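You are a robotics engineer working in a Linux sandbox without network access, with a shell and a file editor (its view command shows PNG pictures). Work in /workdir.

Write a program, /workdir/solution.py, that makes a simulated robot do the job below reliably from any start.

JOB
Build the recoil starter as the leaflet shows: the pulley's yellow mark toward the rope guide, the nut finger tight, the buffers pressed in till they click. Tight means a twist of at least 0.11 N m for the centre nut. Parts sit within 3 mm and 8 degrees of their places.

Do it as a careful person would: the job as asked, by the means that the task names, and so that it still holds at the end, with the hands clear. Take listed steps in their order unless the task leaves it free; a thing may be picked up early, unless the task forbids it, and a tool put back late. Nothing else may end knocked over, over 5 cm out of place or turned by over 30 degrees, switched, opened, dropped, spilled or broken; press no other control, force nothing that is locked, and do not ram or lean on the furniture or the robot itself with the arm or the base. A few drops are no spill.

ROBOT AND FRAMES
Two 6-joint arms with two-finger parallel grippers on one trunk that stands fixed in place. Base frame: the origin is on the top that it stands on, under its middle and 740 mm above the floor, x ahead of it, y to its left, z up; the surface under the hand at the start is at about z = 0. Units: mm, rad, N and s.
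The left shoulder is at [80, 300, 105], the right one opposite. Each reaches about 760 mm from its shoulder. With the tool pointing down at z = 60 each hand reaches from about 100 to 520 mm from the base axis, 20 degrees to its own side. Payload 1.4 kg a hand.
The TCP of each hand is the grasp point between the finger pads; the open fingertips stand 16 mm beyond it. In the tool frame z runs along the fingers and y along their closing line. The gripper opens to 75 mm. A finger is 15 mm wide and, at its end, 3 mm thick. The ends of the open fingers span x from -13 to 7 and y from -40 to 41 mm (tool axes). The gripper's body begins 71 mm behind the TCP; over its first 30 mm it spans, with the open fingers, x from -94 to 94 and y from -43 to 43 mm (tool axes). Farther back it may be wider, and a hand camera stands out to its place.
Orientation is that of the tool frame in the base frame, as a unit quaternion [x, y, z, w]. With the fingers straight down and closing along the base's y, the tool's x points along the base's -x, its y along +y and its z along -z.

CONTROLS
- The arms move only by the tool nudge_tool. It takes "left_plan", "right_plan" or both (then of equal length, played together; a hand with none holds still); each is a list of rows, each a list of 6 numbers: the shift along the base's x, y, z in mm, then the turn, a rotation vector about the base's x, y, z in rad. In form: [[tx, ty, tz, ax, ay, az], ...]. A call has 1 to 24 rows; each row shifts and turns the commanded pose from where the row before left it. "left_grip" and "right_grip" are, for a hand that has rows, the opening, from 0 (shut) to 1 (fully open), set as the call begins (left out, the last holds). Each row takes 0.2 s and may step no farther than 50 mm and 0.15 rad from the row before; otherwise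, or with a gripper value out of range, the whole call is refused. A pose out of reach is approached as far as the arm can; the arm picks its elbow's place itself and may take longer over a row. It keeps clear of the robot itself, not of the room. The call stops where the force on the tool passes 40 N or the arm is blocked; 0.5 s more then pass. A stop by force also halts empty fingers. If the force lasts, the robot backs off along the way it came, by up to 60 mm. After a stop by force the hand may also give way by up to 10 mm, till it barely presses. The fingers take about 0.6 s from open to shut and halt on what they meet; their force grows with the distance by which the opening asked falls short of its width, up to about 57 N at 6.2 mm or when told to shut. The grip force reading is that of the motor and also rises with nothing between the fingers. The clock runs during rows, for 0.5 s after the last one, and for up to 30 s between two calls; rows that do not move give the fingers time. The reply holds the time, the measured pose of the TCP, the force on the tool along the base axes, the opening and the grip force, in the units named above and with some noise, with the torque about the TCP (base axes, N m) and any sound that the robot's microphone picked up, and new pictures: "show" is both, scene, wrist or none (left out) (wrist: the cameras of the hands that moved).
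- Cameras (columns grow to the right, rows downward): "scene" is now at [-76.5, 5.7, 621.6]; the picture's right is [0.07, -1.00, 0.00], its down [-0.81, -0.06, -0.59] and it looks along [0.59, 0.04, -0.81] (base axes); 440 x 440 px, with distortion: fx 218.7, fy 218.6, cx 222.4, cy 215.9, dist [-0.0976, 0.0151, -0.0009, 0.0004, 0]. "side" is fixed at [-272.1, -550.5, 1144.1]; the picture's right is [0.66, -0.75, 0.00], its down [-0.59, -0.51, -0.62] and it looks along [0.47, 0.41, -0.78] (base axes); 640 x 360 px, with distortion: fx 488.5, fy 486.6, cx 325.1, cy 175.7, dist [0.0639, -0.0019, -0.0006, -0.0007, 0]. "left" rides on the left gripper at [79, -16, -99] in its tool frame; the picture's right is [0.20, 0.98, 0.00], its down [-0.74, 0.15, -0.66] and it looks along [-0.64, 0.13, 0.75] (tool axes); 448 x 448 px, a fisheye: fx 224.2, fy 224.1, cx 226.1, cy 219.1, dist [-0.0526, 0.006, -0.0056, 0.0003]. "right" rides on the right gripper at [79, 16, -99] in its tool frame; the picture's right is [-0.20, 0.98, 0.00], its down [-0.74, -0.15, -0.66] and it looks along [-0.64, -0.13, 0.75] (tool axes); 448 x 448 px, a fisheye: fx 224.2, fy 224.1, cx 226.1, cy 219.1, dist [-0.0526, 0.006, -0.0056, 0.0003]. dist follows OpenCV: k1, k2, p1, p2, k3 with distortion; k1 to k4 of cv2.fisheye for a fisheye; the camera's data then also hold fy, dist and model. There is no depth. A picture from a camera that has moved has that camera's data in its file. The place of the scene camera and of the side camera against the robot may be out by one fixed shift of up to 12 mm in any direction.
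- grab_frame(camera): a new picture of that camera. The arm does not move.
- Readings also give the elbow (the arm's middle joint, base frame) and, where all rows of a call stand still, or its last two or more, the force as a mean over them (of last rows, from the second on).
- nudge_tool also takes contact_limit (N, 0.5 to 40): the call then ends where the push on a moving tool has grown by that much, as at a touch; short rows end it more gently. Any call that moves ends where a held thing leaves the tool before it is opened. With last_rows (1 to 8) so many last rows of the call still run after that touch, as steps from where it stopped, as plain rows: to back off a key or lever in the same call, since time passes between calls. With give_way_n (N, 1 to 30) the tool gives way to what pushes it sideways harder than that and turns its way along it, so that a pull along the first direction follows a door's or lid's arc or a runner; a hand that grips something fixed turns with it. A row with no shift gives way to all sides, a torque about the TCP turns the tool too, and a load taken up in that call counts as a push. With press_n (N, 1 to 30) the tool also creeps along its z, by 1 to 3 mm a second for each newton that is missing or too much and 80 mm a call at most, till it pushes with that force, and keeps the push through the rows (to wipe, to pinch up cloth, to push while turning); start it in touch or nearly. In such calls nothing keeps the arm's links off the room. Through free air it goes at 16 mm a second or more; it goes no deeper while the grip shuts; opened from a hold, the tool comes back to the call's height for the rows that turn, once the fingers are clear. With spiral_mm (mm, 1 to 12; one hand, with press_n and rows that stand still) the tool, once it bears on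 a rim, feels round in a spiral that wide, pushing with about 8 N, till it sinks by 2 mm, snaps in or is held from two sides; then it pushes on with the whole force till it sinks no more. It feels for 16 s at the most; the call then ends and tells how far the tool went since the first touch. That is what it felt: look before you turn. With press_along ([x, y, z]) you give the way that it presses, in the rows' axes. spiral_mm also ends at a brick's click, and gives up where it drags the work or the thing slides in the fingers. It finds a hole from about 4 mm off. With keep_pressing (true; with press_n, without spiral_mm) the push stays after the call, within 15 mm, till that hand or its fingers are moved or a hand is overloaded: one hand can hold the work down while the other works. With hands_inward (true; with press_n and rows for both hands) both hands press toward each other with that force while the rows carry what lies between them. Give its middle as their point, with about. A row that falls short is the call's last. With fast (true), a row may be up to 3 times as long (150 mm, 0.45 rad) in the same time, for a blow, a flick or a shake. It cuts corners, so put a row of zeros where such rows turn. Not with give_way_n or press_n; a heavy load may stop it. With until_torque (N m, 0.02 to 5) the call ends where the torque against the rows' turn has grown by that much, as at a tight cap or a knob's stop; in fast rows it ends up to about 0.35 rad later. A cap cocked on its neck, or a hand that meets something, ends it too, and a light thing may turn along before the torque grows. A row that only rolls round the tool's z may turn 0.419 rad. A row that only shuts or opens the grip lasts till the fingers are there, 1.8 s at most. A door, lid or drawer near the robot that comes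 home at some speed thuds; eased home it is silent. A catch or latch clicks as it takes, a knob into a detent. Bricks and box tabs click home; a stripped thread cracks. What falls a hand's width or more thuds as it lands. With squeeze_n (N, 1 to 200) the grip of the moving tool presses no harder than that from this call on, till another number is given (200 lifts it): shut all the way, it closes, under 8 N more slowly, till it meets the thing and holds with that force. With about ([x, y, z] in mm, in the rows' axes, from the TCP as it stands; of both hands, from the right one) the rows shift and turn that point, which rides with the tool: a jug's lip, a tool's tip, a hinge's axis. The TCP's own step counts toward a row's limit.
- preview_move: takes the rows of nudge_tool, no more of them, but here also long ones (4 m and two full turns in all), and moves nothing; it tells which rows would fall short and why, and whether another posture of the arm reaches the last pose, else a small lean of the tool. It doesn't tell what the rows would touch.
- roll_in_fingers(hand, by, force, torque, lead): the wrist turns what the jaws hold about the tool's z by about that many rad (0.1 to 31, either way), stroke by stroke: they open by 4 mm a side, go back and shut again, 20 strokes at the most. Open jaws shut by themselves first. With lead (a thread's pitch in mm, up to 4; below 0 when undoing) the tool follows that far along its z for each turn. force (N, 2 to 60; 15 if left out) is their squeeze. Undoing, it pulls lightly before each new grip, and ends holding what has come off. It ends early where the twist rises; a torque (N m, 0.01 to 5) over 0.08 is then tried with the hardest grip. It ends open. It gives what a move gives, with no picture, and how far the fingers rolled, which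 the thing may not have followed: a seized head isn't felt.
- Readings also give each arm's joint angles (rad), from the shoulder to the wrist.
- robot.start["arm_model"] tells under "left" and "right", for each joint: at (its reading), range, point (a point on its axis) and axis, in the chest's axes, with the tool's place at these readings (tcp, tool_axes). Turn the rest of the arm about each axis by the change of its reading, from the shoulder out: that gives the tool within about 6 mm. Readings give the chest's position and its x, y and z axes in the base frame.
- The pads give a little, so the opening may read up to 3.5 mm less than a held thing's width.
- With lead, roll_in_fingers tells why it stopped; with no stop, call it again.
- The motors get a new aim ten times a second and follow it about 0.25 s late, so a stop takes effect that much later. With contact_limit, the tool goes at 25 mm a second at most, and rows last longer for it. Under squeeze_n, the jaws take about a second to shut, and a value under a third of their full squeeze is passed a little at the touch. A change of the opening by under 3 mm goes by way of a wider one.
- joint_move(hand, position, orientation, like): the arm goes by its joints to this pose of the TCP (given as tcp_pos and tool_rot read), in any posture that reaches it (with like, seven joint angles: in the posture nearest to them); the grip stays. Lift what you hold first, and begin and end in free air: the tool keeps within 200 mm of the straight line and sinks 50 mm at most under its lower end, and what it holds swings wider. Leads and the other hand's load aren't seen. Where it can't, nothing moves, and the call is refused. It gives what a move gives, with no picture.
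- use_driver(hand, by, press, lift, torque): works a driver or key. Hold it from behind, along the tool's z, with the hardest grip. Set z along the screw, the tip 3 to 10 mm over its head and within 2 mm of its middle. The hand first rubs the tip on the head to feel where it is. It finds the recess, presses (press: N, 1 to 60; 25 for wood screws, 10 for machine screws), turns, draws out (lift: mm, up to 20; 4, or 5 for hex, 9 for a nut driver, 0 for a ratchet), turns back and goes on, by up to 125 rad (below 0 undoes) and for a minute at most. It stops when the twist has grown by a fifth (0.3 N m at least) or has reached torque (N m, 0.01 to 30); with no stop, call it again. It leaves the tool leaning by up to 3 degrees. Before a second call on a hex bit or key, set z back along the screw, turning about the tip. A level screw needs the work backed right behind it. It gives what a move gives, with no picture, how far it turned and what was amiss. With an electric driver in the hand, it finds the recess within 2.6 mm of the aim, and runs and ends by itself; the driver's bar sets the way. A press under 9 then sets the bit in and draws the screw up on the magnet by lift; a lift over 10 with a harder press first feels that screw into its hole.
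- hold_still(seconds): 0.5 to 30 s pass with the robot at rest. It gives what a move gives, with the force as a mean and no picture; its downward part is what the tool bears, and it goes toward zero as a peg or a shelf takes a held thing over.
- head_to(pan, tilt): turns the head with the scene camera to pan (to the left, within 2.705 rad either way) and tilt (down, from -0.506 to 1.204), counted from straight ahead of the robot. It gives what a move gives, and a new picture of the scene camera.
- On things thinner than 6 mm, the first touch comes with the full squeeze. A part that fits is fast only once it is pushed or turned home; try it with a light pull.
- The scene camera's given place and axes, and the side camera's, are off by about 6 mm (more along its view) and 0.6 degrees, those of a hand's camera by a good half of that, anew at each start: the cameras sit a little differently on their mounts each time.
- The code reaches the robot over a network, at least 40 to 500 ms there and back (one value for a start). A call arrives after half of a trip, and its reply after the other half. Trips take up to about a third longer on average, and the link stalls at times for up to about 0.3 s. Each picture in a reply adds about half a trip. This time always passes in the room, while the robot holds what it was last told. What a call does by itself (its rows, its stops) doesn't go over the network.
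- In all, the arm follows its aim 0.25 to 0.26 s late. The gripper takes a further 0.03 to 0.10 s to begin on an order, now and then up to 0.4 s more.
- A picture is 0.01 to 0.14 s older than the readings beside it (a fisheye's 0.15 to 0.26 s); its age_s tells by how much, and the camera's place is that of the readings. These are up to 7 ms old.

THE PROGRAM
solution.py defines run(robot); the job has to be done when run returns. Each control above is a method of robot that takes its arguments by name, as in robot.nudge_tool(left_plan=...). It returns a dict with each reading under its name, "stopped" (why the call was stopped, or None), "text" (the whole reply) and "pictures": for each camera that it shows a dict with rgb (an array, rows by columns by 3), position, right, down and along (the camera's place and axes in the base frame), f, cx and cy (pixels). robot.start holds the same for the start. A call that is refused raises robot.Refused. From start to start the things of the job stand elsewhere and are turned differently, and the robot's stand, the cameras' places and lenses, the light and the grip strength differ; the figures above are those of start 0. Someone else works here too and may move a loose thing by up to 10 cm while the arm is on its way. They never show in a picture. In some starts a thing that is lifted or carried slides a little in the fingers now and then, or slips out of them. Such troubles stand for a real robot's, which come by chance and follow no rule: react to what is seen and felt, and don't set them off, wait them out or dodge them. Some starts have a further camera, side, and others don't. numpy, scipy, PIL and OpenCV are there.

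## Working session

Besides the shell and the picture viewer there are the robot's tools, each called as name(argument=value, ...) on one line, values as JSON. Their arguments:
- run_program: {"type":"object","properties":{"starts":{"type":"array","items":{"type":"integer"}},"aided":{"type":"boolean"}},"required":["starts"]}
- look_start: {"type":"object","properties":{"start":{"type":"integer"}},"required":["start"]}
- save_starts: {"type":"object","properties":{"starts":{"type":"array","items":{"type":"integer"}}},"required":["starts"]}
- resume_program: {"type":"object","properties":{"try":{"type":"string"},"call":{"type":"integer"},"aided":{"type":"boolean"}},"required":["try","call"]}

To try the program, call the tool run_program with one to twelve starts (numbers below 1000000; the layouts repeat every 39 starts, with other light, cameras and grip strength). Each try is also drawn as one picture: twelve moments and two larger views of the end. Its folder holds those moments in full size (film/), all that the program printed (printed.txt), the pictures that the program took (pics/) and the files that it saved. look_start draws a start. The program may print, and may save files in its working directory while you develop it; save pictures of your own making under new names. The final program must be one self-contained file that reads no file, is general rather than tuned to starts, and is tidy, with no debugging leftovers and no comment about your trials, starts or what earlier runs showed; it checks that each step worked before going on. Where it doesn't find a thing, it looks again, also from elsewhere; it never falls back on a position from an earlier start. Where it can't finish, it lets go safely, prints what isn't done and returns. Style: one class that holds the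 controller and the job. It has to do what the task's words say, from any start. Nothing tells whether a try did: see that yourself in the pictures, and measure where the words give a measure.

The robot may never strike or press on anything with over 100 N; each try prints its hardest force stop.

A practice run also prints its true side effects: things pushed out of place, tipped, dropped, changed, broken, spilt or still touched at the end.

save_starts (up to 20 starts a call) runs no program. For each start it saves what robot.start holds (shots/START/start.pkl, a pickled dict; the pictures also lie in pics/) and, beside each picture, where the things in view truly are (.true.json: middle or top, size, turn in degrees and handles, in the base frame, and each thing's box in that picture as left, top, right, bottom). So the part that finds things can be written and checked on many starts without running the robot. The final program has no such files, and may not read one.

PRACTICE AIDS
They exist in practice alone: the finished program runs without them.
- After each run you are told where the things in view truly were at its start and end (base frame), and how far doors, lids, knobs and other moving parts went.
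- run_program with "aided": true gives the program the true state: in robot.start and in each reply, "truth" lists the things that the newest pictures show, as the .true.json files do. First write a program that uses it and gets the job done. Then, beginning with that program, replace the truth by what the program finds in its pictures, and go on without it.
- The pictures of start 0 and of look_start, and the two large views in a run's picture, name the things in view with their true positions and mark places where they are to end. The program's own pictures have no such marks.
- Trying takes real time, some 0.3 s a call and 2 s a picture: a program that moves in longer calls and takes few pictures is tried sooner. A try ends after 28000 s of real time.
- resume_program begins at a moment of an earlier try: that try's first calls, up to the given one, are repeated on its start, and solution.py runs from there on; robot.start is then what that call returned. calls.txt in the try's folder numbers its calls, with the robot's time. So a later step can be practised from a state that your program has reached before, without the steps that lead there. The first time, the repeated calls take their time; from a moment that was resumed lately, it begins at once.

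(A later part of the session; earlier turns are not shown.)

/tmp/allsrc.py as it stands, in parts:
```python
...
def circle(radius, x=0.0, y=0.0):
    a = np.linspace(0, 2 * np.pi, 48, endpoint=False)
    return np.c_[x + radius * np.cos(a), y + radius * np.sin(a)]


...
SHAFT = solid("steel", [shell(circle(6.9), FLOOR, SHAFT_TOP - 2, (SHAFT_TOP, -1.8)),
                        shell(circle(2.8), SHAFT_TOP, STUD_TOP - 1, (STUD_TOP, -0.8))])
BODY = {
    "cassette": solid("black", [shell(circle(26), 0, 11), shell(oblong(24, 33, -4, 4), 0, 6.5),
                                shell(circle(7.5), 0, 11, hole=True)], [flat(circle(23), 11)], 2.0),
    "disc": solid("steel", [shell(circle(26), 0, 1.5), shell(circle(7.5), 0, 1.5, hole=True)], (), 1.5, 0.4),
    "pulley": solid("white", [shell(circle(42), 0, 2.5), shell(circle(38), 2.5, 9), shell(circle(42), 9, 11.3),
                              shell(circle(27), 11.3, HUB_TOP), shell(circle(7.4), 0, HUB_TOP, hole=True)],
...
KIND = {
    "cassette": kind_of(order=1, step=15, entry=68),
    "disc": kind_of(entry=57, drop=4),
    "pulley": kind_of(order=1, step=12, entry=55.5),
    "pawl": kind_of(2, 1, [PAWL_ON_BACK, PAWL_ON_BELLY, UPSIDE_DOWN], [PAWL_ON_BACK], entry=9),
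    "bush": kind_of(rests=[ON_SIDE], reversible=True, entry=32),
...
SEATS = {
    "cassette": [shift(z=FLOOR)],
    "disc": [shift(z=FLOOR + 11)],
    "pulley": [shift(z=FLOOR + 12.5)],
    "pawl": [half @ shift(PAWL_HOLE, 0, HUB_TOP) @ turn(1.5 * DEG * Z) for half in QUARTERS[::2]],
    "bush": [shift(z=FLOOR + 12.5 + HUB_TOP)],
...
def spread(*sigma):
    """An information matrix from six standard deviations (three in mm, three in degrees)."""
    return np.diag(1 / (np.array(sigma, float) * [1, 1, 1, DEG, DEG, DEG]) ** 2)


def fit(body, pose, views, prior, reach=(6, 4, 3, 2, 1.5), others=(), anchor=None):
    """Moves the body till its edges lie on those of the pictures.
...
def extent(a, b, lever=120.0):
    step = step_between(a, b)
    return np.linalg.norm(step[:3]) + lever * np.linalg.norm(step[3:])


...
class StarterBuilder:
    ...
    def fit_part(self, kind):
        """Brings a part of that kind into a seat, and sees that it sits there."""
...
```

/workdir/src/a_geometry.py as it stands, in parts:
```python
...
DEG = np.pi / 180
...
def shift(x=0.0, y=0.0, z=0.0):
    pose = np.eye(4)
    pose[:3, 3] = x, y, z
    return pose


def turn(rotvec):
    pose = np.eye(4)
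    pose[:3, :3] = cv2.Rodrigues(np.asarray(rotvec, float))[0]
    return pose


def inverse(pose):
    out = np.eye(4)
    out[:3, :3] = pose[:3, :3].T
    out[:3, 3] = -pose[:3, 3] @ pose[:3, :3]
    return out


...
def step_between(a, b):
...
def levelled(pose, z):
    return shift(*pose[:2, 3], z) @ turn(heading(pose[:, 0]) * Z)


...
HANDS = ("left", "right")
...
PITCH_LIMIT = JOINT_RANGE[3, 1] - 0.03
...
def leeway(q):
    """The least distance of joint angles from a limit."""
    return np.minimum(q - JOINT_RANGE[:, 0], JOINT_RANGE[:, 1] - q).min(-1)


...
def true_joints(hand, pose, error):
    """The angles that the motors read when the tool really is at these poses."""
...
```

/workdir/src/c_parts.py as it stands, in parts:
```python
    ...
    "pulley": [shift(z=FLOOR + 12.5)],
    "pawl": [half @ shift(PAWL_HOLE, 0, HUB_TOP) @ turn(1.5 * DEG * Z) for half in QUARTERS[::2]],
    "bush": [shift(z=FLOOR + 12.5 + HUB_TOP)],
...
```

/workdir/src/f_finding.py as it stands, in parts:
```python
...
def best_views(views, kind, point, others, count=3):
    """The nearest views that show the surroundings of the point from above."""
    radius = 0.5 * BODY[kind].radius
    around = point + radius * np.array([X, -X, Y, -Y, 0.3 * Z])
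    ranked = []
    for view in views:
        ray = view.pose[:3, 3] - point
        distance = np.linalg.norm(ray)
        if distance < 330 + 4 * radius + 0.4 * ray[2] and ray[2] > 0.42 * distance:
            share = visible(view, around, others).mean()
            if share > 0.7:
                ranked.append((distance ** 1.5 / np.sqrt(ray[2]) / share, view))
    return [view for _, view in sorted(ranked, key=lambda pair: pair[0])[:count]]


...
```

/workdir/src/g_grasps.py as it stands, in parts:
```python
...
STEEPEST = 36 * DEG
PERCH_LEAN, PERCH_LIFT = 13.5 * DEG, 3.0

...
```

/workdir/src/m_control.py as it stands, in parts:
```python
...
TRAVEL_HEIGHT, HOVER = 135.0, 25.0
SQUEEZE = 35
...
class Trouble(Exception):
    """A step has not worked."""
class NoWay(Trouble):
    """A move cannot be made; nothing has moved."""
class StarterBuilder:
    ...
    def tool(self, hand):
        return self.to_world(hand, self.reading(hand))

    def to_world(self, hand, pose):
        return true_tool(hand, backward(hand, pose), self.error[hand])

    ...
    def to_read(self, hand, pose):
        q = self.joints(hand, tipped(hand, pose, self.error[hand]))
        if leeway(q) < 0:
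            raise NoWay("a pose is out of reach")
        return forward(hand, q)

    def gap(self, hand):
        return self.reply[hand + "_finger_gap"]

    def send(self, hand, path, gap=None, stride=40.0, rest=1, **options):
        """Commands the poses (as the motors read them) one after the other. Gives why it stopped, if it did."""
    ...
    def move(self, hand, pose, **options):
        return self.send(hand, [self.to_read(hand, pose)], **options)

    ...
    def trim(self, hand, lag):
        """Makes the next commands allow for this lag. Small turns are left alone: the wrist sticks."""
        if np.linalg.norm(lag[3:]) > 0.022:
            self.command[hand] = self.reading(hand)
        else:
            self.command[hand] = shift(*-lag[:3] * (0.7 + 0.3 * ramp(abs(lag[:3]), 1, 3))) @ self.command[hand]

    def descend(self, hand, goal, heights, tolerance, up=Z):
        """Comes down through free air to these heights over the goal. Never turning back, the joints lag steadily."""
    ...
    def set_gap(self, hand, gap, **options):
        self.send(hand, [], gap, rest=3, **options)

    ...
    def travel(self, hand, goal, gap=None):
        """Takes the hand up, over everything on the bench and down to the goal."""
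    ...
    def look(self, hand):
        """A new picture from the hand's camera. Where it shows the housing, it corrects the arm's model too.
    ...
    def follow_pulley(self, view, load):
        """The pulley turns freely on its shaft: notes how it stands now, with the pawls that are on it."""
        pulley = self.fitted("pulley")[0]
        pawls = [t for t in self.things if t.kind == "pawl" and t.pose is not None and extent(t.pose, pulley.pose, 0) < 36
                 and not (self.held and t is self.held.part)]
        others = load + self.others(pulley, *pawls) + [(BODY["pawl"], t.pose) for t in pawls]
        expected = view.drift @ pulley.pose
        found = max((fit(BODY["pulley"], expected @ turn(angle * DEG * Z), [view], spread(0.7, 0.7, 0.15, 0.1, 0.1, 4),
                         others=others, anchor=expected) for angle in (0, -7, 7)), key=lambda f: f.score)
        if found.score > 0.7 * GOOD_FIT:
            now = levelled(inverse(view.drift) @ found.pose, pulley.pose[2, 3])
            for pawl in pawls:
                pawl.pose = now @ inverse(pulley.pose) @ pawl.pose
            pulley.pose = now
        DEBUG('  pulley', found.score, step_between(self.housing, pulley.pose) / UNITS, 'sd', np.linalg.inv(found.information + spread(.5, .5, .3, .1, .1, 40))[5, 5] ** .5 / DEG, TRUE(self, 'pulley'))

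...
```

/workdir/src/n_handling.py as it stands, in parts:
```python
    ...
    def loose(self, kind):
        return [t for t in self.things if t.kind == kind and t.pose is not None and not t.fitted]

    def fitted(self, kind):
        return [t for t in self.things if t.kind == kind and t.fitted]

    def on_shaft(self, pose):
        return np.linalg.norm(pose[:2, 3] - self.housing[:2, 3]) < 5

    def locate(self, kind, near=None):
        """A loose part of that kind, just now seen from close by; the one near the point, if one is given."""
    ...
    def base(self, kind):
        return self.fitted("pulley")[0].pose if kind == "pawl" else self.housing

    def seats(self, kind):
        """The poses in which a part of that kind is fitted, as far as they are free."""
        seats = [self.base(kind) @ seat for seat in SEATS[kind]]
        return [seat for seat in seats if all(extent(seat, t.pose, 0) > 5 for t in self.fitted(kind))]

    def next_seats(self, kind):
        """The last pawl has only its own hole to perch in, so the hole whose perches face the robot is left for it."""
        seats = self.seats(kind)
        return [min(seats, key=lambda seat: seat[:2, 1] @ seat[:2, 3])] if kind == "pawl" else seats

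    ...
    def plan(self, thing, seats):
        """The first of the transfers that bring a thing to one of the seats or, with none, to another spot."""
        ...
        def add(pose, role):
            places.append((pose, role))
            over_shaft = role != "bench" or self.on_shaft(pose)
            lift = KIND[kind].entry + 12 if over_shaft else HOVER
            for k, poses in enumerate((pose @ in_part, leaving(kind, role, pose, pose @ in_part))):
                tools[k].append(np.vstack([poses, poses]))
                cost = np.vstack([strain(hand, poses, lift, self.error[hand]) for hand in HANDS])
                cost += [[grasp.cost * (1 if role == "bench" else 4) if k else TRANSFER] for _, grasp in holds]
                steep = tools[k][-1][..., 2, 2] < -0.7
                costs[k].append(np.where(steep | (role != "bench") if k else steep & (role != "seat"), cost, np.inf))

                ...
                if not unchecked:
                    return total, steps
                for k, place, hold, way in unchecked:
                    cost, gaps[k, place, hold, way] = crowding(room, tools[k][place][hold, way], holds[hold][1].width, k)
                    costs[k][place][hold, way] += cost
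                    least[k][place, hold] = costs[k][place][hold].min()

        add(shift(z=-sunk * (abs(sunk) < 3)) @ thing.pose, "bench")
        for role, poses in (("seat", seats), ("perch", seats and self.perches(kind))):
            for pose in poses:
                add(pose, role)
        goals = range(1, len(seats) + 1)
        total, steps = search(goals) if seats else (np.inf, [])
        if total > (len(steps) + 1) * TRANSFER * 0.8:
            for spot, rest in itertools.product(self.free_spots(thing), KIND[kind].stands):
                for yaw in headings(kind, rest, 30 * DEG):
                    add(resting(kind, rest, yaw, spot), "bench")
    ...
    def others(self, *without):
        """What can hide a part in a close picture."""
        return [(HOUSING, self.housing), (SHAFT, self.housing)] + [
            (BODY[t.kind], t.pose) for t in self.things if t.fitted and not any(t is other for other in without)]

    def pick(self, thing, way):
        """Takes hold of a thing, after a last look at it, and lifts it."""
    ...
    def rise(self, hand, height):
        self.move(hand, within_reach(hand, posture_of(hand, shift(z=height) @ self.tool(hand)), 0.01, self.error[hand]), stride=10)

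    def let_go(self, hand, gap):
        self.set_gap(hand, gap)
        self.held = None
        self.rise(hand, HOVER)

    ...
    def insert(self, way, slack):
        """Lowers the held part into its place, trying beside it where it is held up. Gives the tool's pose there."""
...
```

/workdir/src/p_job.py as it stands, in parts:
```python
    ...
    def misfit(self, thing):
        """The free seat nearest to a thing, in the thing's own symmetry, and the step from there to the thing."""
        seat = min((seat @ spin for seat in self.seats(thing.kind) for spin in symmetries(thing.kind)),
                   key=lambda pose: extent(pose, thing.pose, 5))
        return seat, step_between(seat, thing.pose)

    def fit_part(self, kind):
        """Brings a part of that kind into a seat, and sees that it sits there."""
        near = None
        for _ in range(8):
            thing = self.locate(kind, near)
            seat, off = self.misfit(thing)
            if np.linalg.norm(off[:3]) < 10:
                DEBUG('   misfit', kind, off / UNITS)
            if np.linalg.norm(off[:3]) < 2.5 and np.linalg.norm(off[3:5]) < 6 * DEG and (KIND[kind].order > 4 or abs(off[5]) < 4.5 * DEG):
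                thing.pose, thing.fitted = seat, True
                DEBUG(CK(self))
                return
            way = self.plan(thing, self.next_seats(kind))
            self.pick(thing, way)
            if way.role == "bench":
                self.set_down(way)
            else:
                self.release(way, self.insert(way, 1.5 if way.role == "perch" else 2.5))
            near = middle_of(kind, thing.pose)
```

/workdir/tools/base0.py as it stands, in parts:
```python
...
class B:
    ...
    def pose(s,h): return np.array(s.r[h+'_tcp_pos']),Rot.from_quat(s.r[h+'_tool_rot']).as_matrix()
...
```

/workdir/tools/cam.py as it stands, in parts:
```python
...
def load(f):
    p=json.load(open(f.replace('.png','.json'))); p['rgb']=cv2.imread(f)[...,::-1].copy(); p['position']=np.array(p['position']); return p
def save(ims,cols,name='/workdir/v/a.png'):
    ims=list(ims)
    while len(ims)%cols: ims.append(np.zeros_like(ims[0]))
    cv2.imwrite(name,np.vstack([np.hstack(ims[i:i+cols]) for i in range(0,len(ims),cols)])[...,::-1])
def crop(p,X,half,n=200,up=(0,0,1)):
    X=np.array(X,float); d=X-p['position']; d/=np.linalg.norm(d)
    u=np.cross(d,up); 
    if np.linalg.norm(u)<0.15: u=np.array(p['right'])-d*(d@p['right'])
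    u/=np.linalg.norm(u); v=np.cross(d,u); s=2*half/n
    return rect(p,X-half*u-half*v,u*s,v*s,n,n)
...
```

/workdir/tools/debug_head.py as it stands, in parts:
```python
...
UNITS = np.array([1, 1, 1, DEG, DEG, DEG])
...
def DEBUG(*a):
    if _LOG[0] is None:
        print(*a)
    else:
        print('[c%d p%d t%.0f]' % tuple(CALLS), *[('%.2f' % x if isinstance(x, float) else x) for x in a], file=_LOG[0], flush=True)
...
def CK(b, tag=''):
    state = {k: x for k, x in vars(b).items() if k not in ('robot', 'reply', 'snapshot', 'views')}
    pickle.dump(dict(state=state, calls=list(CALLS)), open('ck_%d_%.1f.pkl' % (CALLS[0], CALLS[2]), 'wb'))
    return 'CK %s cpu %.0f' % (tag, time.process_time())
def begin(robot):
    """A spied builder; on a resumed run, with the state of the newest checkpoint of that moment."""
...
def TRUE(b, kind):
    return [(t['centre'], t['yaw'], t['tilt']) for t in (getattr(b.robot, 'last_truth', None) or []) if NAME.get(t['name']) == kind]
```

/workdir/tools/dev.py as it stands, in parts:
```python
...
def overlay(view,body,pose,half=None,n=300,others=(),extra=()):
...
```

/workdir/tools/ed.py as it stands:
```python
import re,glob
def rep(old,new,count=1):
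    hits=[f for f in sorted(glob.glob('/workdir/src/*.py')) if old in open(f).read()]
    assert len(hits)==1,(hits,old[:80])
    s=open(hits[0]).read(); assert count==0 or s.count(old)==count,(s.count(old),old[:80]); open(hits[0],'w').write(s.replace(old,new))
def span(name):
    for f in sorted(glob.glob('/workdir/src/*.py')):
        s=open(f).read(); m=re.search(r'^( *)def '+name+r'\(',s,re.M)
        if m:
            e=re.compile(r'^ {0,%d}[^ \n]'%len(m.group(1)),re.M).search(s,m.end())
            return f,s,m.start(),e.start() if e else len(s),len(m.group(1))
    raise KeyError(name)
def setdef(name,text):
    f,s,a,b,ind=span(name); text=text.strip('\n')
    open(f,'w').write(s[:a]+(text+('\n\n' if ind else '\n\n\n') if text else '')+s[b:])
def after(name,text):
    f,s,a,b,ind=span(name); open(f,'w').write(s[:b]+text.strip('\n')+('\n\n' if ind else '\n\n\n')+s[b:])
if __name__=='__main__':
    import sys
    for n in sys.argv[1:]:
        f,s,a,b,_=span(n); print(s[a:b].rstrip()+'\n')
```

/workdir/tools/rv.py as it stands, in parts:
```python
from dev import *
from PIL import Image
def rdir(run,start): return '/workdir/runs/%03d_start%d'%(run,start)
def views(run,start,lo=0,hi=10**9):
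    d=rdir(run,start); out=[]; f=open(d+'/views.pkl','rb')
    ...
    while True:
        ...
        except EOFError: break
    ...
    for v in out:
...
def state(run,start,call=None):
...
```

```bash
cd /workdir; cat > /tmp/e.py <<'E'
from ed import *
rep('PERCH_LEAN, PERCH_LIFT = 13.5 * DEG, 3.0','PERCH_LEAN, PERCH_LIFT = 14.5 * DEG, 3.2')
setdef('strain','''
def strain(hand, tools, lift, error, margin=0.05):
    """How awkward the arm finds these tool poses and those a lift above them; infinite if out of reach."""
    q = np.array([true_joints(hand, shift(z=up) @ tools, error) for up in (0, lift)])
    over = np.maximum(q[..., 3] - PITCH_LIMIT, 0)
    q[..., 3] = np.minimum(q[..., 3], PITCH_LIMIT - 0.05)
    spare = leeway(q).min(0)
    cost = 0.02 / np.maximum(spare, 0.02) + 0.5 * (1 + tools[..., 2, 2]) + 10 * over[0] + 4 * over[1]
    return np.where((spare > margin) & (over[0] < 0.21 - margin) & (over[1] < 0.33 - margin), cost, np.inf)
''')
rep('''            over_shaft = role != "bench" or self.on_shaft(pose)
            lift = KIND[kind].entry + 12 if over_shaft else HOVER
''','''            lift, margin = (self.lift(thing), 0.02) if len(places) == 1 else (max(HOVER, (KIND[kind].entry + 12) * (role != "bench")), 0.05)
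''')
rep('''cost = np.vstack([strain(hand, poses, lift, self.error[hand]) for hand in HANDS])''','''cost = np.vstack([strain(hand, poses, lift, self.error[hand], margin) for hand in HANDS]) + (role == "perch")''')
after('on_shaft','''
    def lift(self, thing):
        return KIND[thing.kind].entry + 12 if self.on_shaft(thing.pose) else HOVER
''')
setdef('pick','''
    def grip(self, thing, way):
        """Takes hold of a thing, after a last look at it."""
        hand, body = way.hand, BODY[thing.kind]
        self.travel(hand, shift(z=HOVER) @ thing.pose @ way.grasp, way.gaps[0])
        view = self.look(hand)
        seen = fit(body, thing.pose, [view], spread(1.5, 1.5, 0.4, 0.3, 0.3, 2), (5, 4, 3, 2, 1.5), self.others(thing))
        DEBUG('hover', seen.score, seen.count, step_between(thing.pose, seen.pose) / UNITS)
        if seen.score < 0.5 * thing.score:
            raise Trouble(f"the {thing.kind} is no longer in its place")
        self.descend(hand, seen.pose @ way.grasp, (15, 8), np.clip((way.gaps[0] - way.width) / 7, 0.7, 2))
        self.descend(hand, seen.pose @ way.grasp, (0,), 2.5)
        in_tool = inverse(self.tool(hand)) @ seen.pose
        self.set_gap(hand, 0, squeeze_n=SQUEEZE)
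        DEBUG('gripped', self.gap(hand), self.reply[hand + '_grip_force'], step_between(inverse(way.grasp), in_tool) / UNITS)
        in_tool[1, 3] = inverse(way.grasp)[1, 3]
        if not max(way.width - 4.5, 1) < self.gap(hand) < way.width + 2:
            self.let_go(hand, way.gaps[0])
            raise Trouble(f"the fingers have missed the {thing.kind}")
        self.held = SimpleNamespace(part=thing, hand=hand, pose=in_tool, gap=self.gap(hand))

    def swing(self, hand, pivot, angle, sink=0.0, **options):
        """Turns the tool about the plumb line through the pivot, going down by so much on the way."""
        start, centre = self.to_world(hand, self.command[hand]), shift(*pivot)
        shares = np.linspace(0, 1, int(abs(angle) / 0.14) + 2)[1:]
        return self.send(hand, [self.to_read(hand, centre @ shift(z=-share * sink) @ turn(share * angle * Z) @ inverse(centre) @ start)
                                for share in shares], **options)

    def twist(self, thing, seat):
        """Turns a part, without lifting it, till it stands as the seat does."""
        way = self.plan(thing, [seat])
        if way.role != "seat":
            raise NoWay(f"there is no way to turn the {thing.kind}")
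        self.grip(thing, way)
        for _ in range(3):
            now = self.tool(way.hand) @ self.held.pose
            DEBUG('twist', step_between(now, seat) / UNITS)
            if abs(step_between(now, seat)[5]) > 0.7 * DEG:
                self.swing(way.hand, now[:3, 3], step_between(now, seat)[5])
        self.move_with_pawls(thing, thing.pose @ turn(step_between(thing.pose, seat)[5] * Z))
        self.let_go(way.hand, way.gaps[1])
        self.look(way.hand)
''')
rep('''        pawls = [t for t in self.things if t.kind == "pawl" and t.pose is not None and extent(t.pose, pulley.pose, 0) < 36
                 and not (self.held and t is self.held.part)]
''','''        pawls = self.pawls_on(pulley)
''')
rep('''            now = levelled(inverse(view.drift) @ found.pose, pulley.pose[2, 3])
            for pawl in pawls:
                pawl.pose = now @ inverse(pulley.pose) @ pawl.pose
            pulley.pose = now
''','''            self.move_with_pawls(pulley, levelled(inverse(view.drift) @ found.pose, pulley.pose[2, 3]))
''')
after('look','''
    def pawls_on(self, thing):
        return [t for t in self.things if (t.kind, thing.kind) == ("pawl", "pulley") and t.pose is not None
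                and extent(t.pose, thing.pose, 0) < 36 and not (self.held and t is self.held.part)]

    def move_with_pawls(self, thing, pose):
        for pawl in self.pawls_on(thing):
            pawl.pose = pose @ inverse(thing.pose) @ pawl.pose
        thing.pose = pose
''')
rep('''            self.pick(thing, way)
''','''            self.grip(thing, way)
            self.rise(way.hand, self.lift(thing))
''')
E
./py /tmp/e.py; cat > mains/t4.py <<'E'
def run(robot):
    R, b, resumed = begin(robot); b.calibrated = resumed
    try:
        p = b.fitted('pulley')[0]; p.pose = b.housing @ SEATS['pulley'][0] @ turn(-24 * DEG * Z)
        for t, s in zip(b.fitted('pawl'), SEATS['pawl']): t.pose = p.pose @ s
        b.twist(p, b.housing @ SEATS['pulley'][0]); DEBUG(TRUE(b, 'pawl')); DEBUG(CK(b))
        for kind in ('bush', 'retainer'):
            while len(b.fitted(kind)) < KIND[kind].count: b.fit_part(kind)
        thing = b.locate('nut'); way = b.plan(thing, b.seats('nut')); b.grip(thing, way); b.rise(way.hand, 25)
        b.way = way; DEBUG(CK(b))
        b.goal = b.insert(way, 10, ); b.look(way.hand); DEBUG(TRUE(b, 'nut')); DEBUG(CK(b))
    except Exception: print(traceback.format_exc()[-400:])
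E
CK="21:0:427" ./build mains/t4.py; grep -c . runs/021_start0/calls.txt; tail -5 runs/021_start0/calls.txt
```

```text
1773 solution.py
429
425 789.6 s grab_frame
426 794.5 s nudge_tool
427 794.7 s grab_frame
428 798.6 s nudge_tool
429 798.8 s grab_frame
```

resume_program(try="021_start0", call=427, aided=true)

```text
start 0: the program ran to its end; ended at 839 s after 23 calls; force stops 0; side effects: none; picture: runs/022_start0/film.png
truly, at the start (base frame, mm): spring cassette middle [176.0, 130.0, 6.0], turned -106.0 degrees; spring cover disc middle [292.0, 203.0, 19.0], turned -60.0 degrees; rope pulley middle [407.0, 304.0, 13.0], turned 180.0 degrees; pawl middle [208.0, 5.0, 4.0], turned -99.0 degrees; pawl middle [173.0, -7.0, 4.0], turned 96.0 degrees; friction bush middle [490.0, 20.0, 5.0], turned 124.0 degrees; pawl retainer middle [290.0, 344.0, 6.0], turned 61.0 degrees; rope guide middle [432.0, 173.0, 9.0], turned -143.0 degrees; air baffle middle [439.0, -154.0, 8.0], turned -81.0 degrees; centre nut middle [380.0, -323.0, 6.0], turned -130.0 degrees; corner buffer middle [443.0, 36.0, 11.0], turned 110.0 degrees; corner buffer middle [359.0, -116.0, 9.0], turned -29.0 degrees; corner buffer middle [508.0, 82.0, 11.0], turned 66.0 degrees; corner buffer middle [433.0, -21.0, 11.0], turned 104.0 degrees; shim board middle [292.0, 203.0, 9.0], turned -60.0 degrees; starter parts board middle [249.0, -227.0, 12.0], turned -95.0 degrees
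truly, at the end (base frame, mm): rope pulley middle [340.0, 40.0, 48.0], turned -90.0 degrees; friction bush middle [490.0, 20.0, 5.0], turned 124.0 degrees; pawl retainer middle [290.0, 344.0, 6.0], turned 61.0 degrees; rope guide middle [432.0, 173.0, 9.0], turned -143.0 degrees; air baffle middle [439.0, -154.0, 8.0], turned -81.0 degrees; centre nut middle [380.0, -323.0, 6.0], turned -130.0 degrees; corner buffer middle [443.0, 36.0, 11.0], turned 110.0 degrees; corner buffer middle [359.0, -116.0, 9.0], turned -29.0 degrees; corner buffer middle [508.0, 82.0, 11.0], turned 66.0 degrees; corner buffer middle [433.0, -21.0, 11.0], turned 104.0 degrees; starter leaflet middle [639.0, 40.0, 133.0], turned -90.0 degrees; cylinder barrel middle [255.0, -428.0, 30.0], turned -90.0 degrees; new piston middle [250.0, -520.0, 18.0], turned -90.0 degrees; piston pin middle [245.0, -592.0, 16.0], turned -90.0 degrees; pin rest middle [245.0, -592.0, 6.0], turned -90.0 degrees; shim board middle [292.0, 203.0, 9.0], turned -60.0 degrees

  File "solution.py", line 1705, in fit_part
    self.grip(thing, way)
    ~~~~~~~~~^^^^^^^^^^^^
  File "solution.py", line 1586, in grip
    self.descend(hand, seen.pose @ way.grasp, (0,), 2.5)
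    ~~~~~~~~~~~~^^^^^^^^^^^^^^^^^^^^^^^^^^^^^^^^^^^^^^^^
  File "solution.py", line 1130, in descend
    raise Trouble("something is in the hand's way")
<run_path>.Trouble: something is in the hand's way
```

```bash
cd /workdir; W=170 ./lg 22 0; ./rw 22 0 right 445 450; ./rw 22 0 left 446 450 | tail -4
```

```text
[c427] resumed 794.50
[c427] plan pulley 3.55 [('l',0,'b',21,[12,-3,-12],66),('l',1,'s',21,[12,2,11],66)]
[c431] pulley 0.58 [ -0.73 0.23 35. 0. 0. -24.09] sd 0.32 [([340,40,48],-114,0)]
[c431] hover 0.59 248 [-0.23 -0.3 -0.12 0.12 0.17 -0.15]
[c436] gripped 53.30 33.30 [-0.7 0.18 -0.29 0.03 1.06 0.57]
[c436] twist [ 0.29 0.15 0.58 -0.06 -0.41 24.47]
[c437] twist [-0.12 0.68 0.6 -0.06 -0.26 0.33]
[c437] twist [-0.12 0.68 0.6 -0.06 -0.26 0.33]
[c440] pulley 0.56 [-0.59 -0.14 35. 0. 0. 0.2 ] sd 0.32 [([340,40,48],-90,0)]
[c440] [([334,55,58],98,0),([345,26,58],-59,0)]
[c440] CK cpu 1
[c442] pulley 0.46 [-0.19 -0.57 35. 0. 0. 2.31] sd 2.16 [([340,40,48],-90,0)]
[c444] pulley 0.52 [ 0.11 -0.01 35. 0. 0. 0.58] sd 1.29 [([340,40,48],-90,0)]
[c444] located bush 0.49 [505.69 14.13 4.49] tilt 0.90 [([490,20,5],124,0)]
[c444] plan bush 4.20 [('l',0,'b',4,[20,-11,-28],31.8),('l',1,'s',4,[23,-8,-19],31.8)]
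[c446] pulley 0.43 [-0.3 0.03 35. 0. 0. 1.29] sd 4.17 [([340,40,48],-90,0)]
[c446] hover 0.50 117 [-1.43 0.05 -0.08 -0.05 -0.03 0.09]
445 {'left_plan': ([29.26,-21.72,-40.72,-0.31,0.03,0.45],6),'left_grip': 0.424} tcp_pos: [127.6,-407.8,161.1] wrist_force: [0.5,0.1,0.1] torque: [-0.02,-0.02,-0.01] finger_gap: 75.0 grip_force: 0.0 left joints allow a turn about the tool's z of: [1.571,-2.618] stops so far: 1
446 grab_frame {'camera': 'left'} taken
447 {'left_plan': ([-2.3,-0.23,-11.61,-0.0,-0.0,0.0],3)} tcp_pos: [127.6,-407.8,161.1] wrist_force: [0.5,-0.1,-0.2] torque: [-0.02,-0.03,0.01] finger_gap: 75.0 grip_force: 0.1 left joints allow a turn about the tool's z of: [1.571,-2.618] stops so far: 1
448 {'left_plan': ([0.52,-0.35,-2.39,0.0,-0.0,0.0],2)} tcp_pos: [127.6,-407.8,161.1] wrist_force: [0.6,-0.2,-0.3] torque: [0.02,-0.03,0.01] finger_gap: 75.0 grip_force: 0.1 left joints allow a turn about the tool's z of: [1.571,-2.618] stops so far: 1
449 {'left_plan': ([0.04,-0.22,-1.51,0.0,0.0,0.0],2)} tcp_pos: [127.6,-407.8,161.1] wrist_force: [0.0,0.1,-0.2] torque: [0.0,-0.01,0.03] finger_gap: 75.0 grip_force: 0.0 left joints allow a turn about the tool's z of: [1.571,-2.618] stops so far: 1
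450 {'left_plan': ([-0.03,-0.07,-8.0,0.0,-0.0,0.0],3)} tcp_pos: [127.6,-407.8,161.1] wrist_force: [0.3,-0.1,-0.4] torque: [-0.01,-0.02,0.0] finger_gap: 75.0 grip_force: 0.1 left joints allow a turn about the tool's z of: [1.571,-2.618] stops so far: 1
447 {'plan': ([-2.3,-0.23,-11.61,-0.0,-0.0,0.0],3)} tcp_pos: [490.0,31.0,25.8] wrist_force: [0.8,-1.2,0.0] torque: [0.02,-0.02,0.0] finger_gap: 32.1 grip_force: 0.0 left joints allow a turn about the tool's z of: [1.571,-2.618] stops so far: 1
448 {'plan': ([0.52,-0.35,-2.39,0.0,-0.0,0.0],2)} tcp_pos: [490.7,30.9,25.2] wrist_force: [0.2,-0.2,0.6] torque: [-0.02,0.0,-0.01] finger_gap: 32.1 grip_force: 0.0 left joints allow a turn about the tool's z of: [1.571,-2.618] stops so far: 1
449 {'plan': ([0.04,-0.22,-1.51,0.0,0.0,0.0],2)} tcp_pos: [490.6,30.7,24.1] wrist_force: [-0.6,0.4,-0.1] torque: [-0.03,-0.02,0.03] finger_gap: 32.1 grip_force: 0.2 left joints allow a turn about the tool's z of: [1.571,-2.618] stops so far: 1
450 {'plan': ([-0.03,-0.07,-8.0,0.0,-0.0,0.0],3)} tcp_pos: [491.7,29.6,19.2] wrist_force: [0.2,0.0,0.7] torque: [0.02,-0.01,-0.03] finger_gap: 32.1 grip_force: 0.0 left joints allow a turn about the tool's z of: [1.571,-2.618] stops so far: 1
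```

```bash
cd /workdir; grep -A22 '^# 44[5789]\|^# 450' runs/022_start0/raw.txt | grep '^#\|left_joint a\|left_tool_rot\|left_tcp'; ./py -c "
from PIL import Image
Image.open('runs/022_start0/film.png').crop((640,600,1280,1000)).save('v/a.png')"
```

```text
# 445 nudge_tool {'left_plan': ([29.26, -21.72, -40.72, -0.31, 0.03, 0.45], 6), 'left_grip': 0.424}
left_tcp_pos: [493.1, 30.7, 42.2]
left_tool_rot: [0.48, 0.86, -0.096, 0.146]
left_joint angles: [0.534, 0.887, 0.0, 0.876, 1.079, 1.389, -0.456]
# 447 nudge_tool {'left_plan': ([-2.3, -0.23, -11.61, -0.0, -0.0, 0.0], 3)}
left_tcp_pos: [490.0, 31.0, 25.8]
left_tool_rot: [0.481, 0.86, -0.097, 0.142]
left_joint angles: [0.536, 0.878, 0.0, 0.956, 1.014, 1.386, -0.456]
# 448 nudge_tool {'left_plan': ([0.52, -0.35, -2.39, 0.0, -0.0, 0.0], 2)}
left_tcp_pos: [490.7, 30.9, 25.2]
left_tool_rot: [0.481, 0.86, -0.097, 0.143]
left_joint angles: [0.536, 0.878, 0.0, 0.958, 1.009, 1.386, -0.456]
# 449 nudge_tool {'left_plan': ([0.04, -0.22, -1.51, 0.0, 0.0, 0.0], 2)}
left_tcp_pos: [490.6, 30.7, 24.1]
left_tool_rot: [0.481, 0.86, -0.097, 0.143]
left_joint angles: [0.536, 0.878, 0.0, 0.963, 1.005, 1.388, -0.456]
# 450 nudge_tool {'left_plan': ([-0.03, -0.07, -8.0, 0.0, -0.0, 0.0], 3)}
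left_tcp_pos: [491.7, 29.6, 19.2]
left_tool_rot: [0.481, 0.859, -0.097, 0.147]
left_joint angles: [0.538, 0.876, 0.0, 0.988, 0.974, 1.388, -0.456]
```

View /workdir/v/a.png

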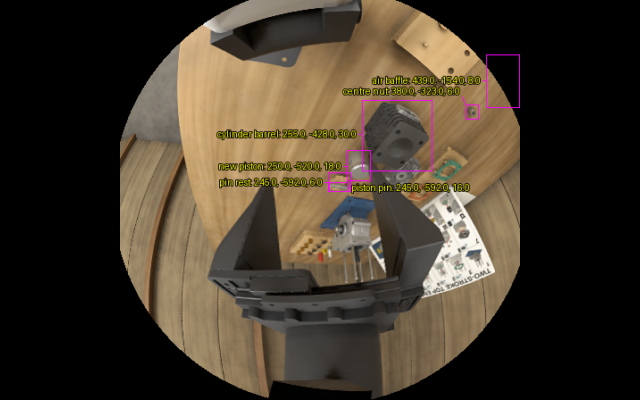

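```bash
cd /workdir; cat mains/fric.py; ls runs/019_start0; head -c 2500 runs/019_start0/log.txt
```

```text
def run(robot):
    R, b, resumed = begin(robot); rng = np.random.default_rng(1); D = []
    try:
        for h, P in (('left', (-0.7, 400, 130, 0.05, 0, 0.5)), ('left', (-0.9, 260, 70, 0, 0, -0.5)), ('right', (0.45, 330, 130, 1.3, 0.5, -1.5))):
            b.travel(h, within_reach(h, P, 0.15, b.error[h]))
            b.command[h] = b.reading(h); q0 = q = backward(h, b.command[h]); S = []
            for k in range(50):
                if k < 25: q = q + rng.normal(size=6) * np.array([.006, .006, .008, .012, .012, .015]) * rng.choice([0.4, 1, 1.5]) - 0.15 * (q - q0)
                else: q = backward(h, shift(*rng.normal(size=3) * [1.5, 1.5, 4]) @ b.command[h])
                b.send(h, [forward(h, q)]); S.append((q, backward(h, b.reading(h)), np.delete(b.reply[h + '_joint angles'], 2), b.reply[h + '_wrist_force'], b.reply[h + '_torque']))
                if k % 8 == 0:
                    b.send(h, [], rest=5); S.append((q, backward(h, b.reading(h)), np.delete(b.reply[h + '_joint angles'], 2), b.reply[h + '_wrist_force'], b.reply[h + '_torque']))
            D.append((h, S))
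        pickle.dump(D, open('fric.pkl', 'wb'))
    except Exception: print(traceback.format_exc()[-400:])
calls.txt
film
film.png
fric.pkl
log.txt
pics
printed.txt
raw.txt
solution.py
[c170 p46 t358] resumed 357.70
```

```bash
cd /workdir; cat > /tmp/f.py <<'E'
from dev import *
D=pickle.load(open('runs/019_start0/fric.pkl','rb'))
im=np.full((3*220,6*220,3),255,np.uint8)
for i,(h,S) in enumerate(D):
    c=np.array([s[0] for s in S]); m=np.array([s[1] for s in S])
    for j in range(6):
        x=(c[1:,j]-m[:-1,j])*1000; y=(m[1:,j]-m[:-1,j])*1000
        o=np.array([110+220*j,110+220*i])
        for t in range(-30,31,10):
            cv2.line(im,tuple(o+[t*3,-100]),tuple(o+[t*3,100]),(200,200,200) if t else (0,0,0)); cv2.line(im,tuple(o+[-100,t*3]),tuple(o+[100,t*3]),(200,200,200) if t else (0,0,0))
        for a,b in zip(x,y): cv2.circle(im,tuple(np.int32(o+[3*a,-3*b])),2,(255,0,0),-1)
from PIL import Image; Image.fromarray(im).save('v/a.png')
E
./py /tmp/f.py
```

```text
(no output)
```

View /workdir/v/a.png

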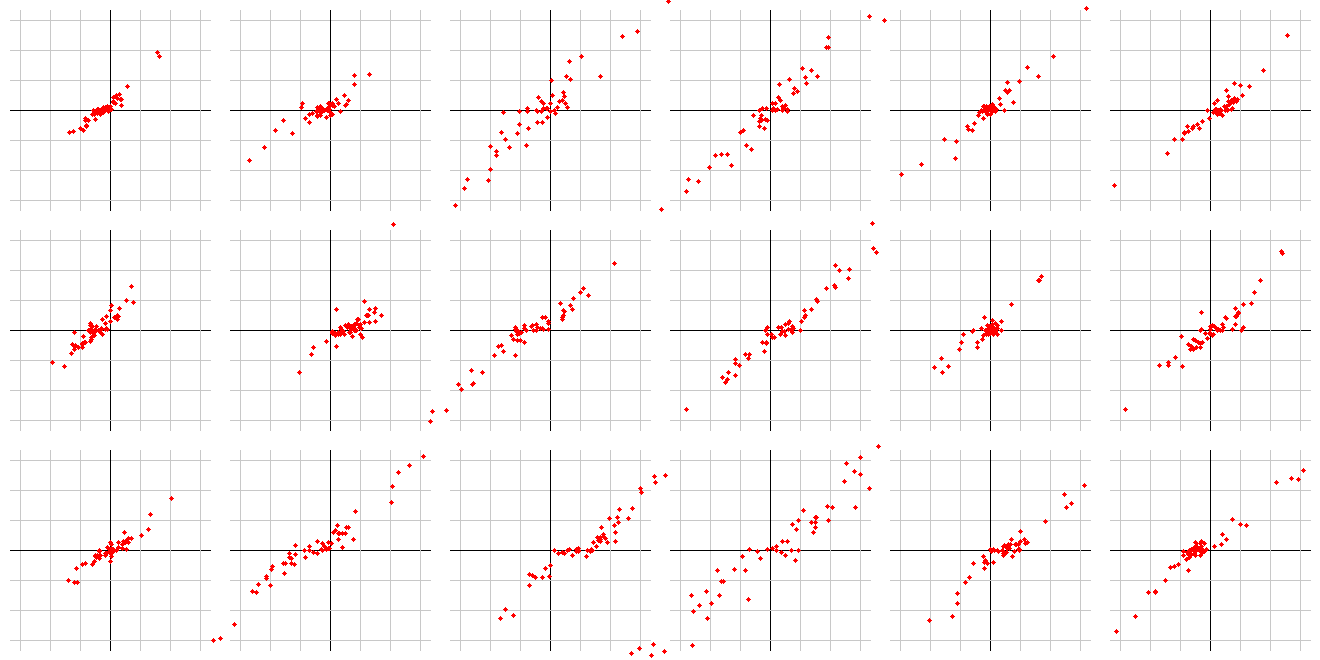

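```bash
cd /workdir; cat > /tmp/e.py <<'E'
from ed import *
setdef('descend','''
    def descend(self, hand, goal, heights, tolerance, up=Z):
        """Comes down through free air to these heights over the goal. Never turning back, the joints lag steadily."""
        pushed = 0.0
        for height in [*heights, *heights[-1:] * 4]:
            self.move(hand, shift(*height * up) @ goal, stride=6)
            lag = self.lag(hand, shift(*height * up) @ goal)
            if height == heights[-1]:
                if lag[2] < -2.5 and pushed > 7:
                    raise Trouble("something is in the hand's way")
                if np.linalg.norm(lag[:2]) < tolerance and lag[2] > -1:
                    return
                lag[2] *= lag[2] < -1
                pushed -= lag[2]
            self.trim(hand, lag)
''')
E
./py /tmp/e.py; cat > mains/t4.py <<'E'
def run(robot):
    R, b, resumed = begin(robot); b.calibrated = resumed
    try:
        for t in b.fitted('pawl'): t.fitted = False
        for kind in ('pawl', 'bush', 'retainer'):
            while len(b.fitted(kind)) < KIND[kind].count: b.fit_part(kind)
        thing = b.locate('nut'); way = b.plan(thing, b.seats('nut')); b.grip(thing, way); b.rise(way.hand, 25)
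        b.way = way; DEBUG(CK(b))
        b.goal = b.insert(way, 14, ); b.look(way.hand); DEBUG(TRUE(b, 'nut')); DEBUG(CK(b))
    except Exception: print(traceback.format_exc()[-400:])
E
cat > /tmp/e.py <<'E'
from ed import *
rep('''            way = self.plan(thing, self.next_seats(kind))
''','''            way = self.plan(thing, self.next_seats(thing))
''')
setdef('seats','''
    def seats(self, thing):
        """The poses in which such a part is fitted, as far as no other one is there."""
        seats = [self.base(thing.kind) @ seat for seat in SEATS[thing.kind]]
        others = [t for t in self.fitted(thing.kind) + self.loose(thing.kind) if t is not thing]
        return [seat for seat in seats if all(extent(seat, t.pose, 0) > 8 for t in others)]
''')
setdef('next_seats','''
    def next_seats(self, thing):
        """The last pawl has only its own hole to perch in, so the hole whose perches face the robot is left for it."""
        seats = self.seats(thing)
        return [min(seats, key=lambda seat: seat[:2, 1] @ seat[:2, 3])] if thing.kind == "pawl" else seats
''')
setdef('perches','''
    def perches(self, thing):
        """Where a pawl can stand between two grasps: in a hole of the pulley, with its tail swung out past the stop."""
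        return [seat @ turn(-angle * DEG * Z) for seat in self.seats(thing) for angle in range(56, 165, 12) if thing.kind == "pawl"]
''')
rep('seats and self.perches(kind)','seats and self.perches(thing)')
rep('self.seats(thing.kind)','self.seats(thing)')
E
./py /tmp/e.py; sed -i "s/b.seats('nut')/b.seats(thing)/" mains/t4.py; CK="22:0:440" ./build mains/t4.py
```

```text
1774 solution.py
```

```bash
cd /workdir; head -3 runs/022_start0/calls.txt; tail -12 runs/022_start0/calls.txt; ls runs/022_start0
```

```text
1 2.8 s nudge_tool
2 5.1 s nudge_tool
3 8.1 s nudge_tool
439 819.9 s nudge_tool
440 820.1 s grab_frame
441 824.4 s nudge_tool
442 824.6 s grab_frame
443 830.2 s nudge_tool
444 830.4 s grab_frame
445 833.9 s nudge_tool
446 834.1 s grab_frame
447 835.7 s nudge_tool
448 836.8 s nudge_tool
449 837.9 s nudge_tool
450 839.2 s nudge_tool
calls.txt
ck_440_819.9.pkl
film
film.png
log.txt
pics
printed.txt
raw.txt
solution.py
views.pkl
```

resume_program(try="022_start0", call=440, aided=true)

```text
start 0: the program ran to its end; ended at 995 s after 108 calls; force stops 0; side effects: none; picture: runs/023_start0/film.png
truly, at the start (base frame, mm): spring cassette middle [176.0, 130.0, 6.0], turned -106.0 degrees; spring cover disc middle [292.0, 203.0, 19.0], turned -60.0 degrees; rope pulley middle [407.0, 304.0, 13.0], turned 180.0 degrees; pawl middle [208.0, 5.0, 4.0], turned -99.0 degrees; pawl middle [173.0, -7.0, 4.0], turned 96.0 degrees; friction bush middle [490.0, 20.0, 5.0], turned 124.0 degrees; pawl retainer middle [290.0, 344.0, 6.0], turned 61.0 degrees; rope guide middle [432.0, 173.0, 9.0], turned -143.0 degrees; air baffle middle [439.0, -154.0, 8.0], turned -81.0 degrees; centre nut middle [380.0, -323.0, 6.0], turned -130.0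 degrees; corner buffer middle [443.0, 36.0, 11.0], turned 110.0 degrees; corner buffer middle [359.0, -116.0, 9.0], turned -29.0 degrees; corner buffer middle [508.0, 82.0, 11.0], turned 66.0 degrees; corner buffer middle [433.0, -21.0, 11.0], turned 104.0 degrees; shim board middle [292.0, 203.0, 9.0], turned -60.0 degrees; starter parts board middle [249.0, -227.0, 12.0], turned -95.0 degrees
truly, at the end (base frame, mm): rope pulley middle [340.0, 40.0, 48.0], turned -90.0 degrees; pawl middle [334.0, 57.0, 58.0], turned 93.0 degrees; pawl middle [345.0, 24.0, 58.0], turned -84.0 degrees; friction bush middle [340.0, 40.0, 62.0], turned 140.0 degrees; pawl retainer middle [290.0, 344.0, 6.0], turned 61.0 degrees; rope guide middle [432.0, 173.0, 9.0], turned -143.0 degrees; air baffle middle [439.0, -154.0, 8.0], turned -81.0 degrees; centre nut middle [380.0, -323.0, 6.0], turned -130.0 degrees; corner buffer middle [443.0, 36.0, 11.0], turned 110.0 degrees; corner buffer middle [359.0, -116.0, 9.0], turned -29.0 degrees; corner buffer middle [508.0, 82.0, 11.0], turned 66.0 degrees; cylinder barrel middle [255.0, -428.0, 30.0], turned -90.0 degrees; shim board middle [292.0, 203.0, 9.0], turned -60.0 degrees; new piston middle [250.0, -520.0, 18.0], turned -90.0 degrees; piston pin middle [245.0, -592.0, 16.0], turned -90.0 degrees; pin rest middle [245.0, -592.0, 6.0], turned -90.0 degrees
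call last):
  File "solution.py", line 1769, in run
    while len(b.fitted(kind)) < KIND[kind].count: b.fit_part(kind)
                                                  ~~~~~~~~~~^^^^^^
  File "solution.py", line 1699, in fit_part
    thing = self.locate(kind, near)
  File "solution.py", line 1483, in locate
    raise Trouble(f"no {kind} is to be found")
<run_path>.Trouble: no bush is to be found
```

```bash
cd /workdir; W=170 ./lg 23 0 | grep -v '] pulley\|lower'
```

```text
[c440] resumed 819.90
[c444] located pawl 0.68 [357.36 21.44 58.43] tilt 2.14 [([334,55,58],98,0),([345,26,58],-59,0)]
[c444] misfit pawl [-0.91 -0.44 0.8 -1.99 0.84 27.17]
[c444] plan pawl 3.59 [('l',0,'b',6,[13,-3,-3],36.5),('l',1,'s',6,[10,-6,-29],36.5)]
[c446] hover 0.68 49 [ 0.69 0.83 -0. 0. 0. 0.11]
[c451] gripped 23.60 33.10 [ 1.2 -0.74 0.75 0.01 0.76 0.19]
[c454] in hand 0.59 71 [-1.87 -0.22 -0.6 -0.06 0.1 0.6 ] gap 23.60
[c464] insert pawl 0.00 0.00 -0.97
[c471] located pawl 0.76 [358.25 19.82 57.82] tilt 0.20 [([333,56,58],97,0),([345,24,58],-85,0)]
[c471] misfit pawl [-0.36 0.61 0.04 -0.04 0.19 2.74]
[c471] CK cpu 7
[c475] located pawl 0.77 [347.4 52.09 57.8 ] tilt 0.21 [([333,56,58],97,0),([345,24,58],-85,0)]
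[c475] misfit pawl [-0.14 -0.87 0.02 0.16 -0.14 5.35]
[c475] plan pawl 3.50 [('l',0,'b',18,[11,-5,-27],36.5),('l',1,'s',18,[10,-6,-32],36.5)]
[c477] hover 0.78 47 [ 0.47 0.69 0.01 -0.01 0.01 0.1 ]
[c482] gripped 23.70 33.30 [-0.75 0.05 0.12 0.1 -0.2 -0.37]
[c485] in hand 0.62 75 [ 0.01 -0.1 0.03 0.15 -0.88 0.35] gap 23.70
[c494] insert pawl 0.00 0.00 -0.11
[c501] located pawl 0.77 [347.42 53.08 58.59] tilt 0.31 [([334,57,58],93,0),([345,24,58],-84,0)]
[c501] misfit pawl [ 0.18 -0.14 0.79 0.3 0.02 0.28]
[c501] CK cpu 18
[c505] located bush 0.47 [504.55 14.22 6.49] tilt 0.28 [([490,20,5],124,0)]
[c505] plan bush 4.22 [('l',0,'b',4,[18,-16,-40],31.8),('l',1,'s',4,[23,-8,-19],31.8)]
[c507] hover 0.42 118 [-0.94 2.52 -0.36 0.02 0.02 0.06]
[c513] gripped 17.60 33.30 [-0.55 -0.78 -0.17 -0.02 -0.26 -0.51]
[c516] in hand 0.34 77 [ 0.54 -0.19 0.36 -0.18 0.48 0.18] gap 17.60
[c525] insert bush 0.00 0.00 -0.32
```

```bash
cd /workdir; cat > /tmp/e.py <<'E'
from ed import *
rep('''    ranked = []
    for view in views:''','''    ranked, others = [], [(body, pose) for body, pose in others if body is not SHAFT]
    for view in views:''')
rep(" @ turn(1.5 * DEG * Z) for half"," for half")
E
./py /tmp/e.py; cat > /tmp/f.py <<'E'
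from rv import *
b=state(23,0); V=views(23,0,502,533); print([v.call for v in V])
ims=[]
t=b.loose('bush')[0]
for v in V:
    if v.call in(516,): continue
    pose=t.pose if v.call<510 else b.housing@SEATS['bush'][0]
    f=fit(BODY['bush'],pose,[v],spread(3,3,1,1,1,5),others=b.others()); print(v.call,f.score,step_between(pose,f.pose)/UNITS)
    ims.append(overlay(v,BODY['bush'],f.pose,half=28,n=260,others=b.others()))
Image.fromarray(np.hstack(ims[:5])).save('v/a.png')
E
./py /tmp/f.py
```

```text
[503, 505, 507, 516, 530, 532]
503 0.23799185493781047 [ 2.76 -0.94  0.09  0.1   0.14 -0.07]
505 0.5282910158920084 [ 3.61 -2.46  0.17  0.1  -0.06 -0.69]
507 0.5046325873217472 [ 3.44 -0.77 -0.26  0.12  0.03 -0.46]
530 0.29955486238233403 [-0.67 -0.33 -0.37  0.06  0.05 -0.05]
532 0.25048121740276463 [ 0.34  0.41 -0.28 -0.04  0.07 -0.15]
```

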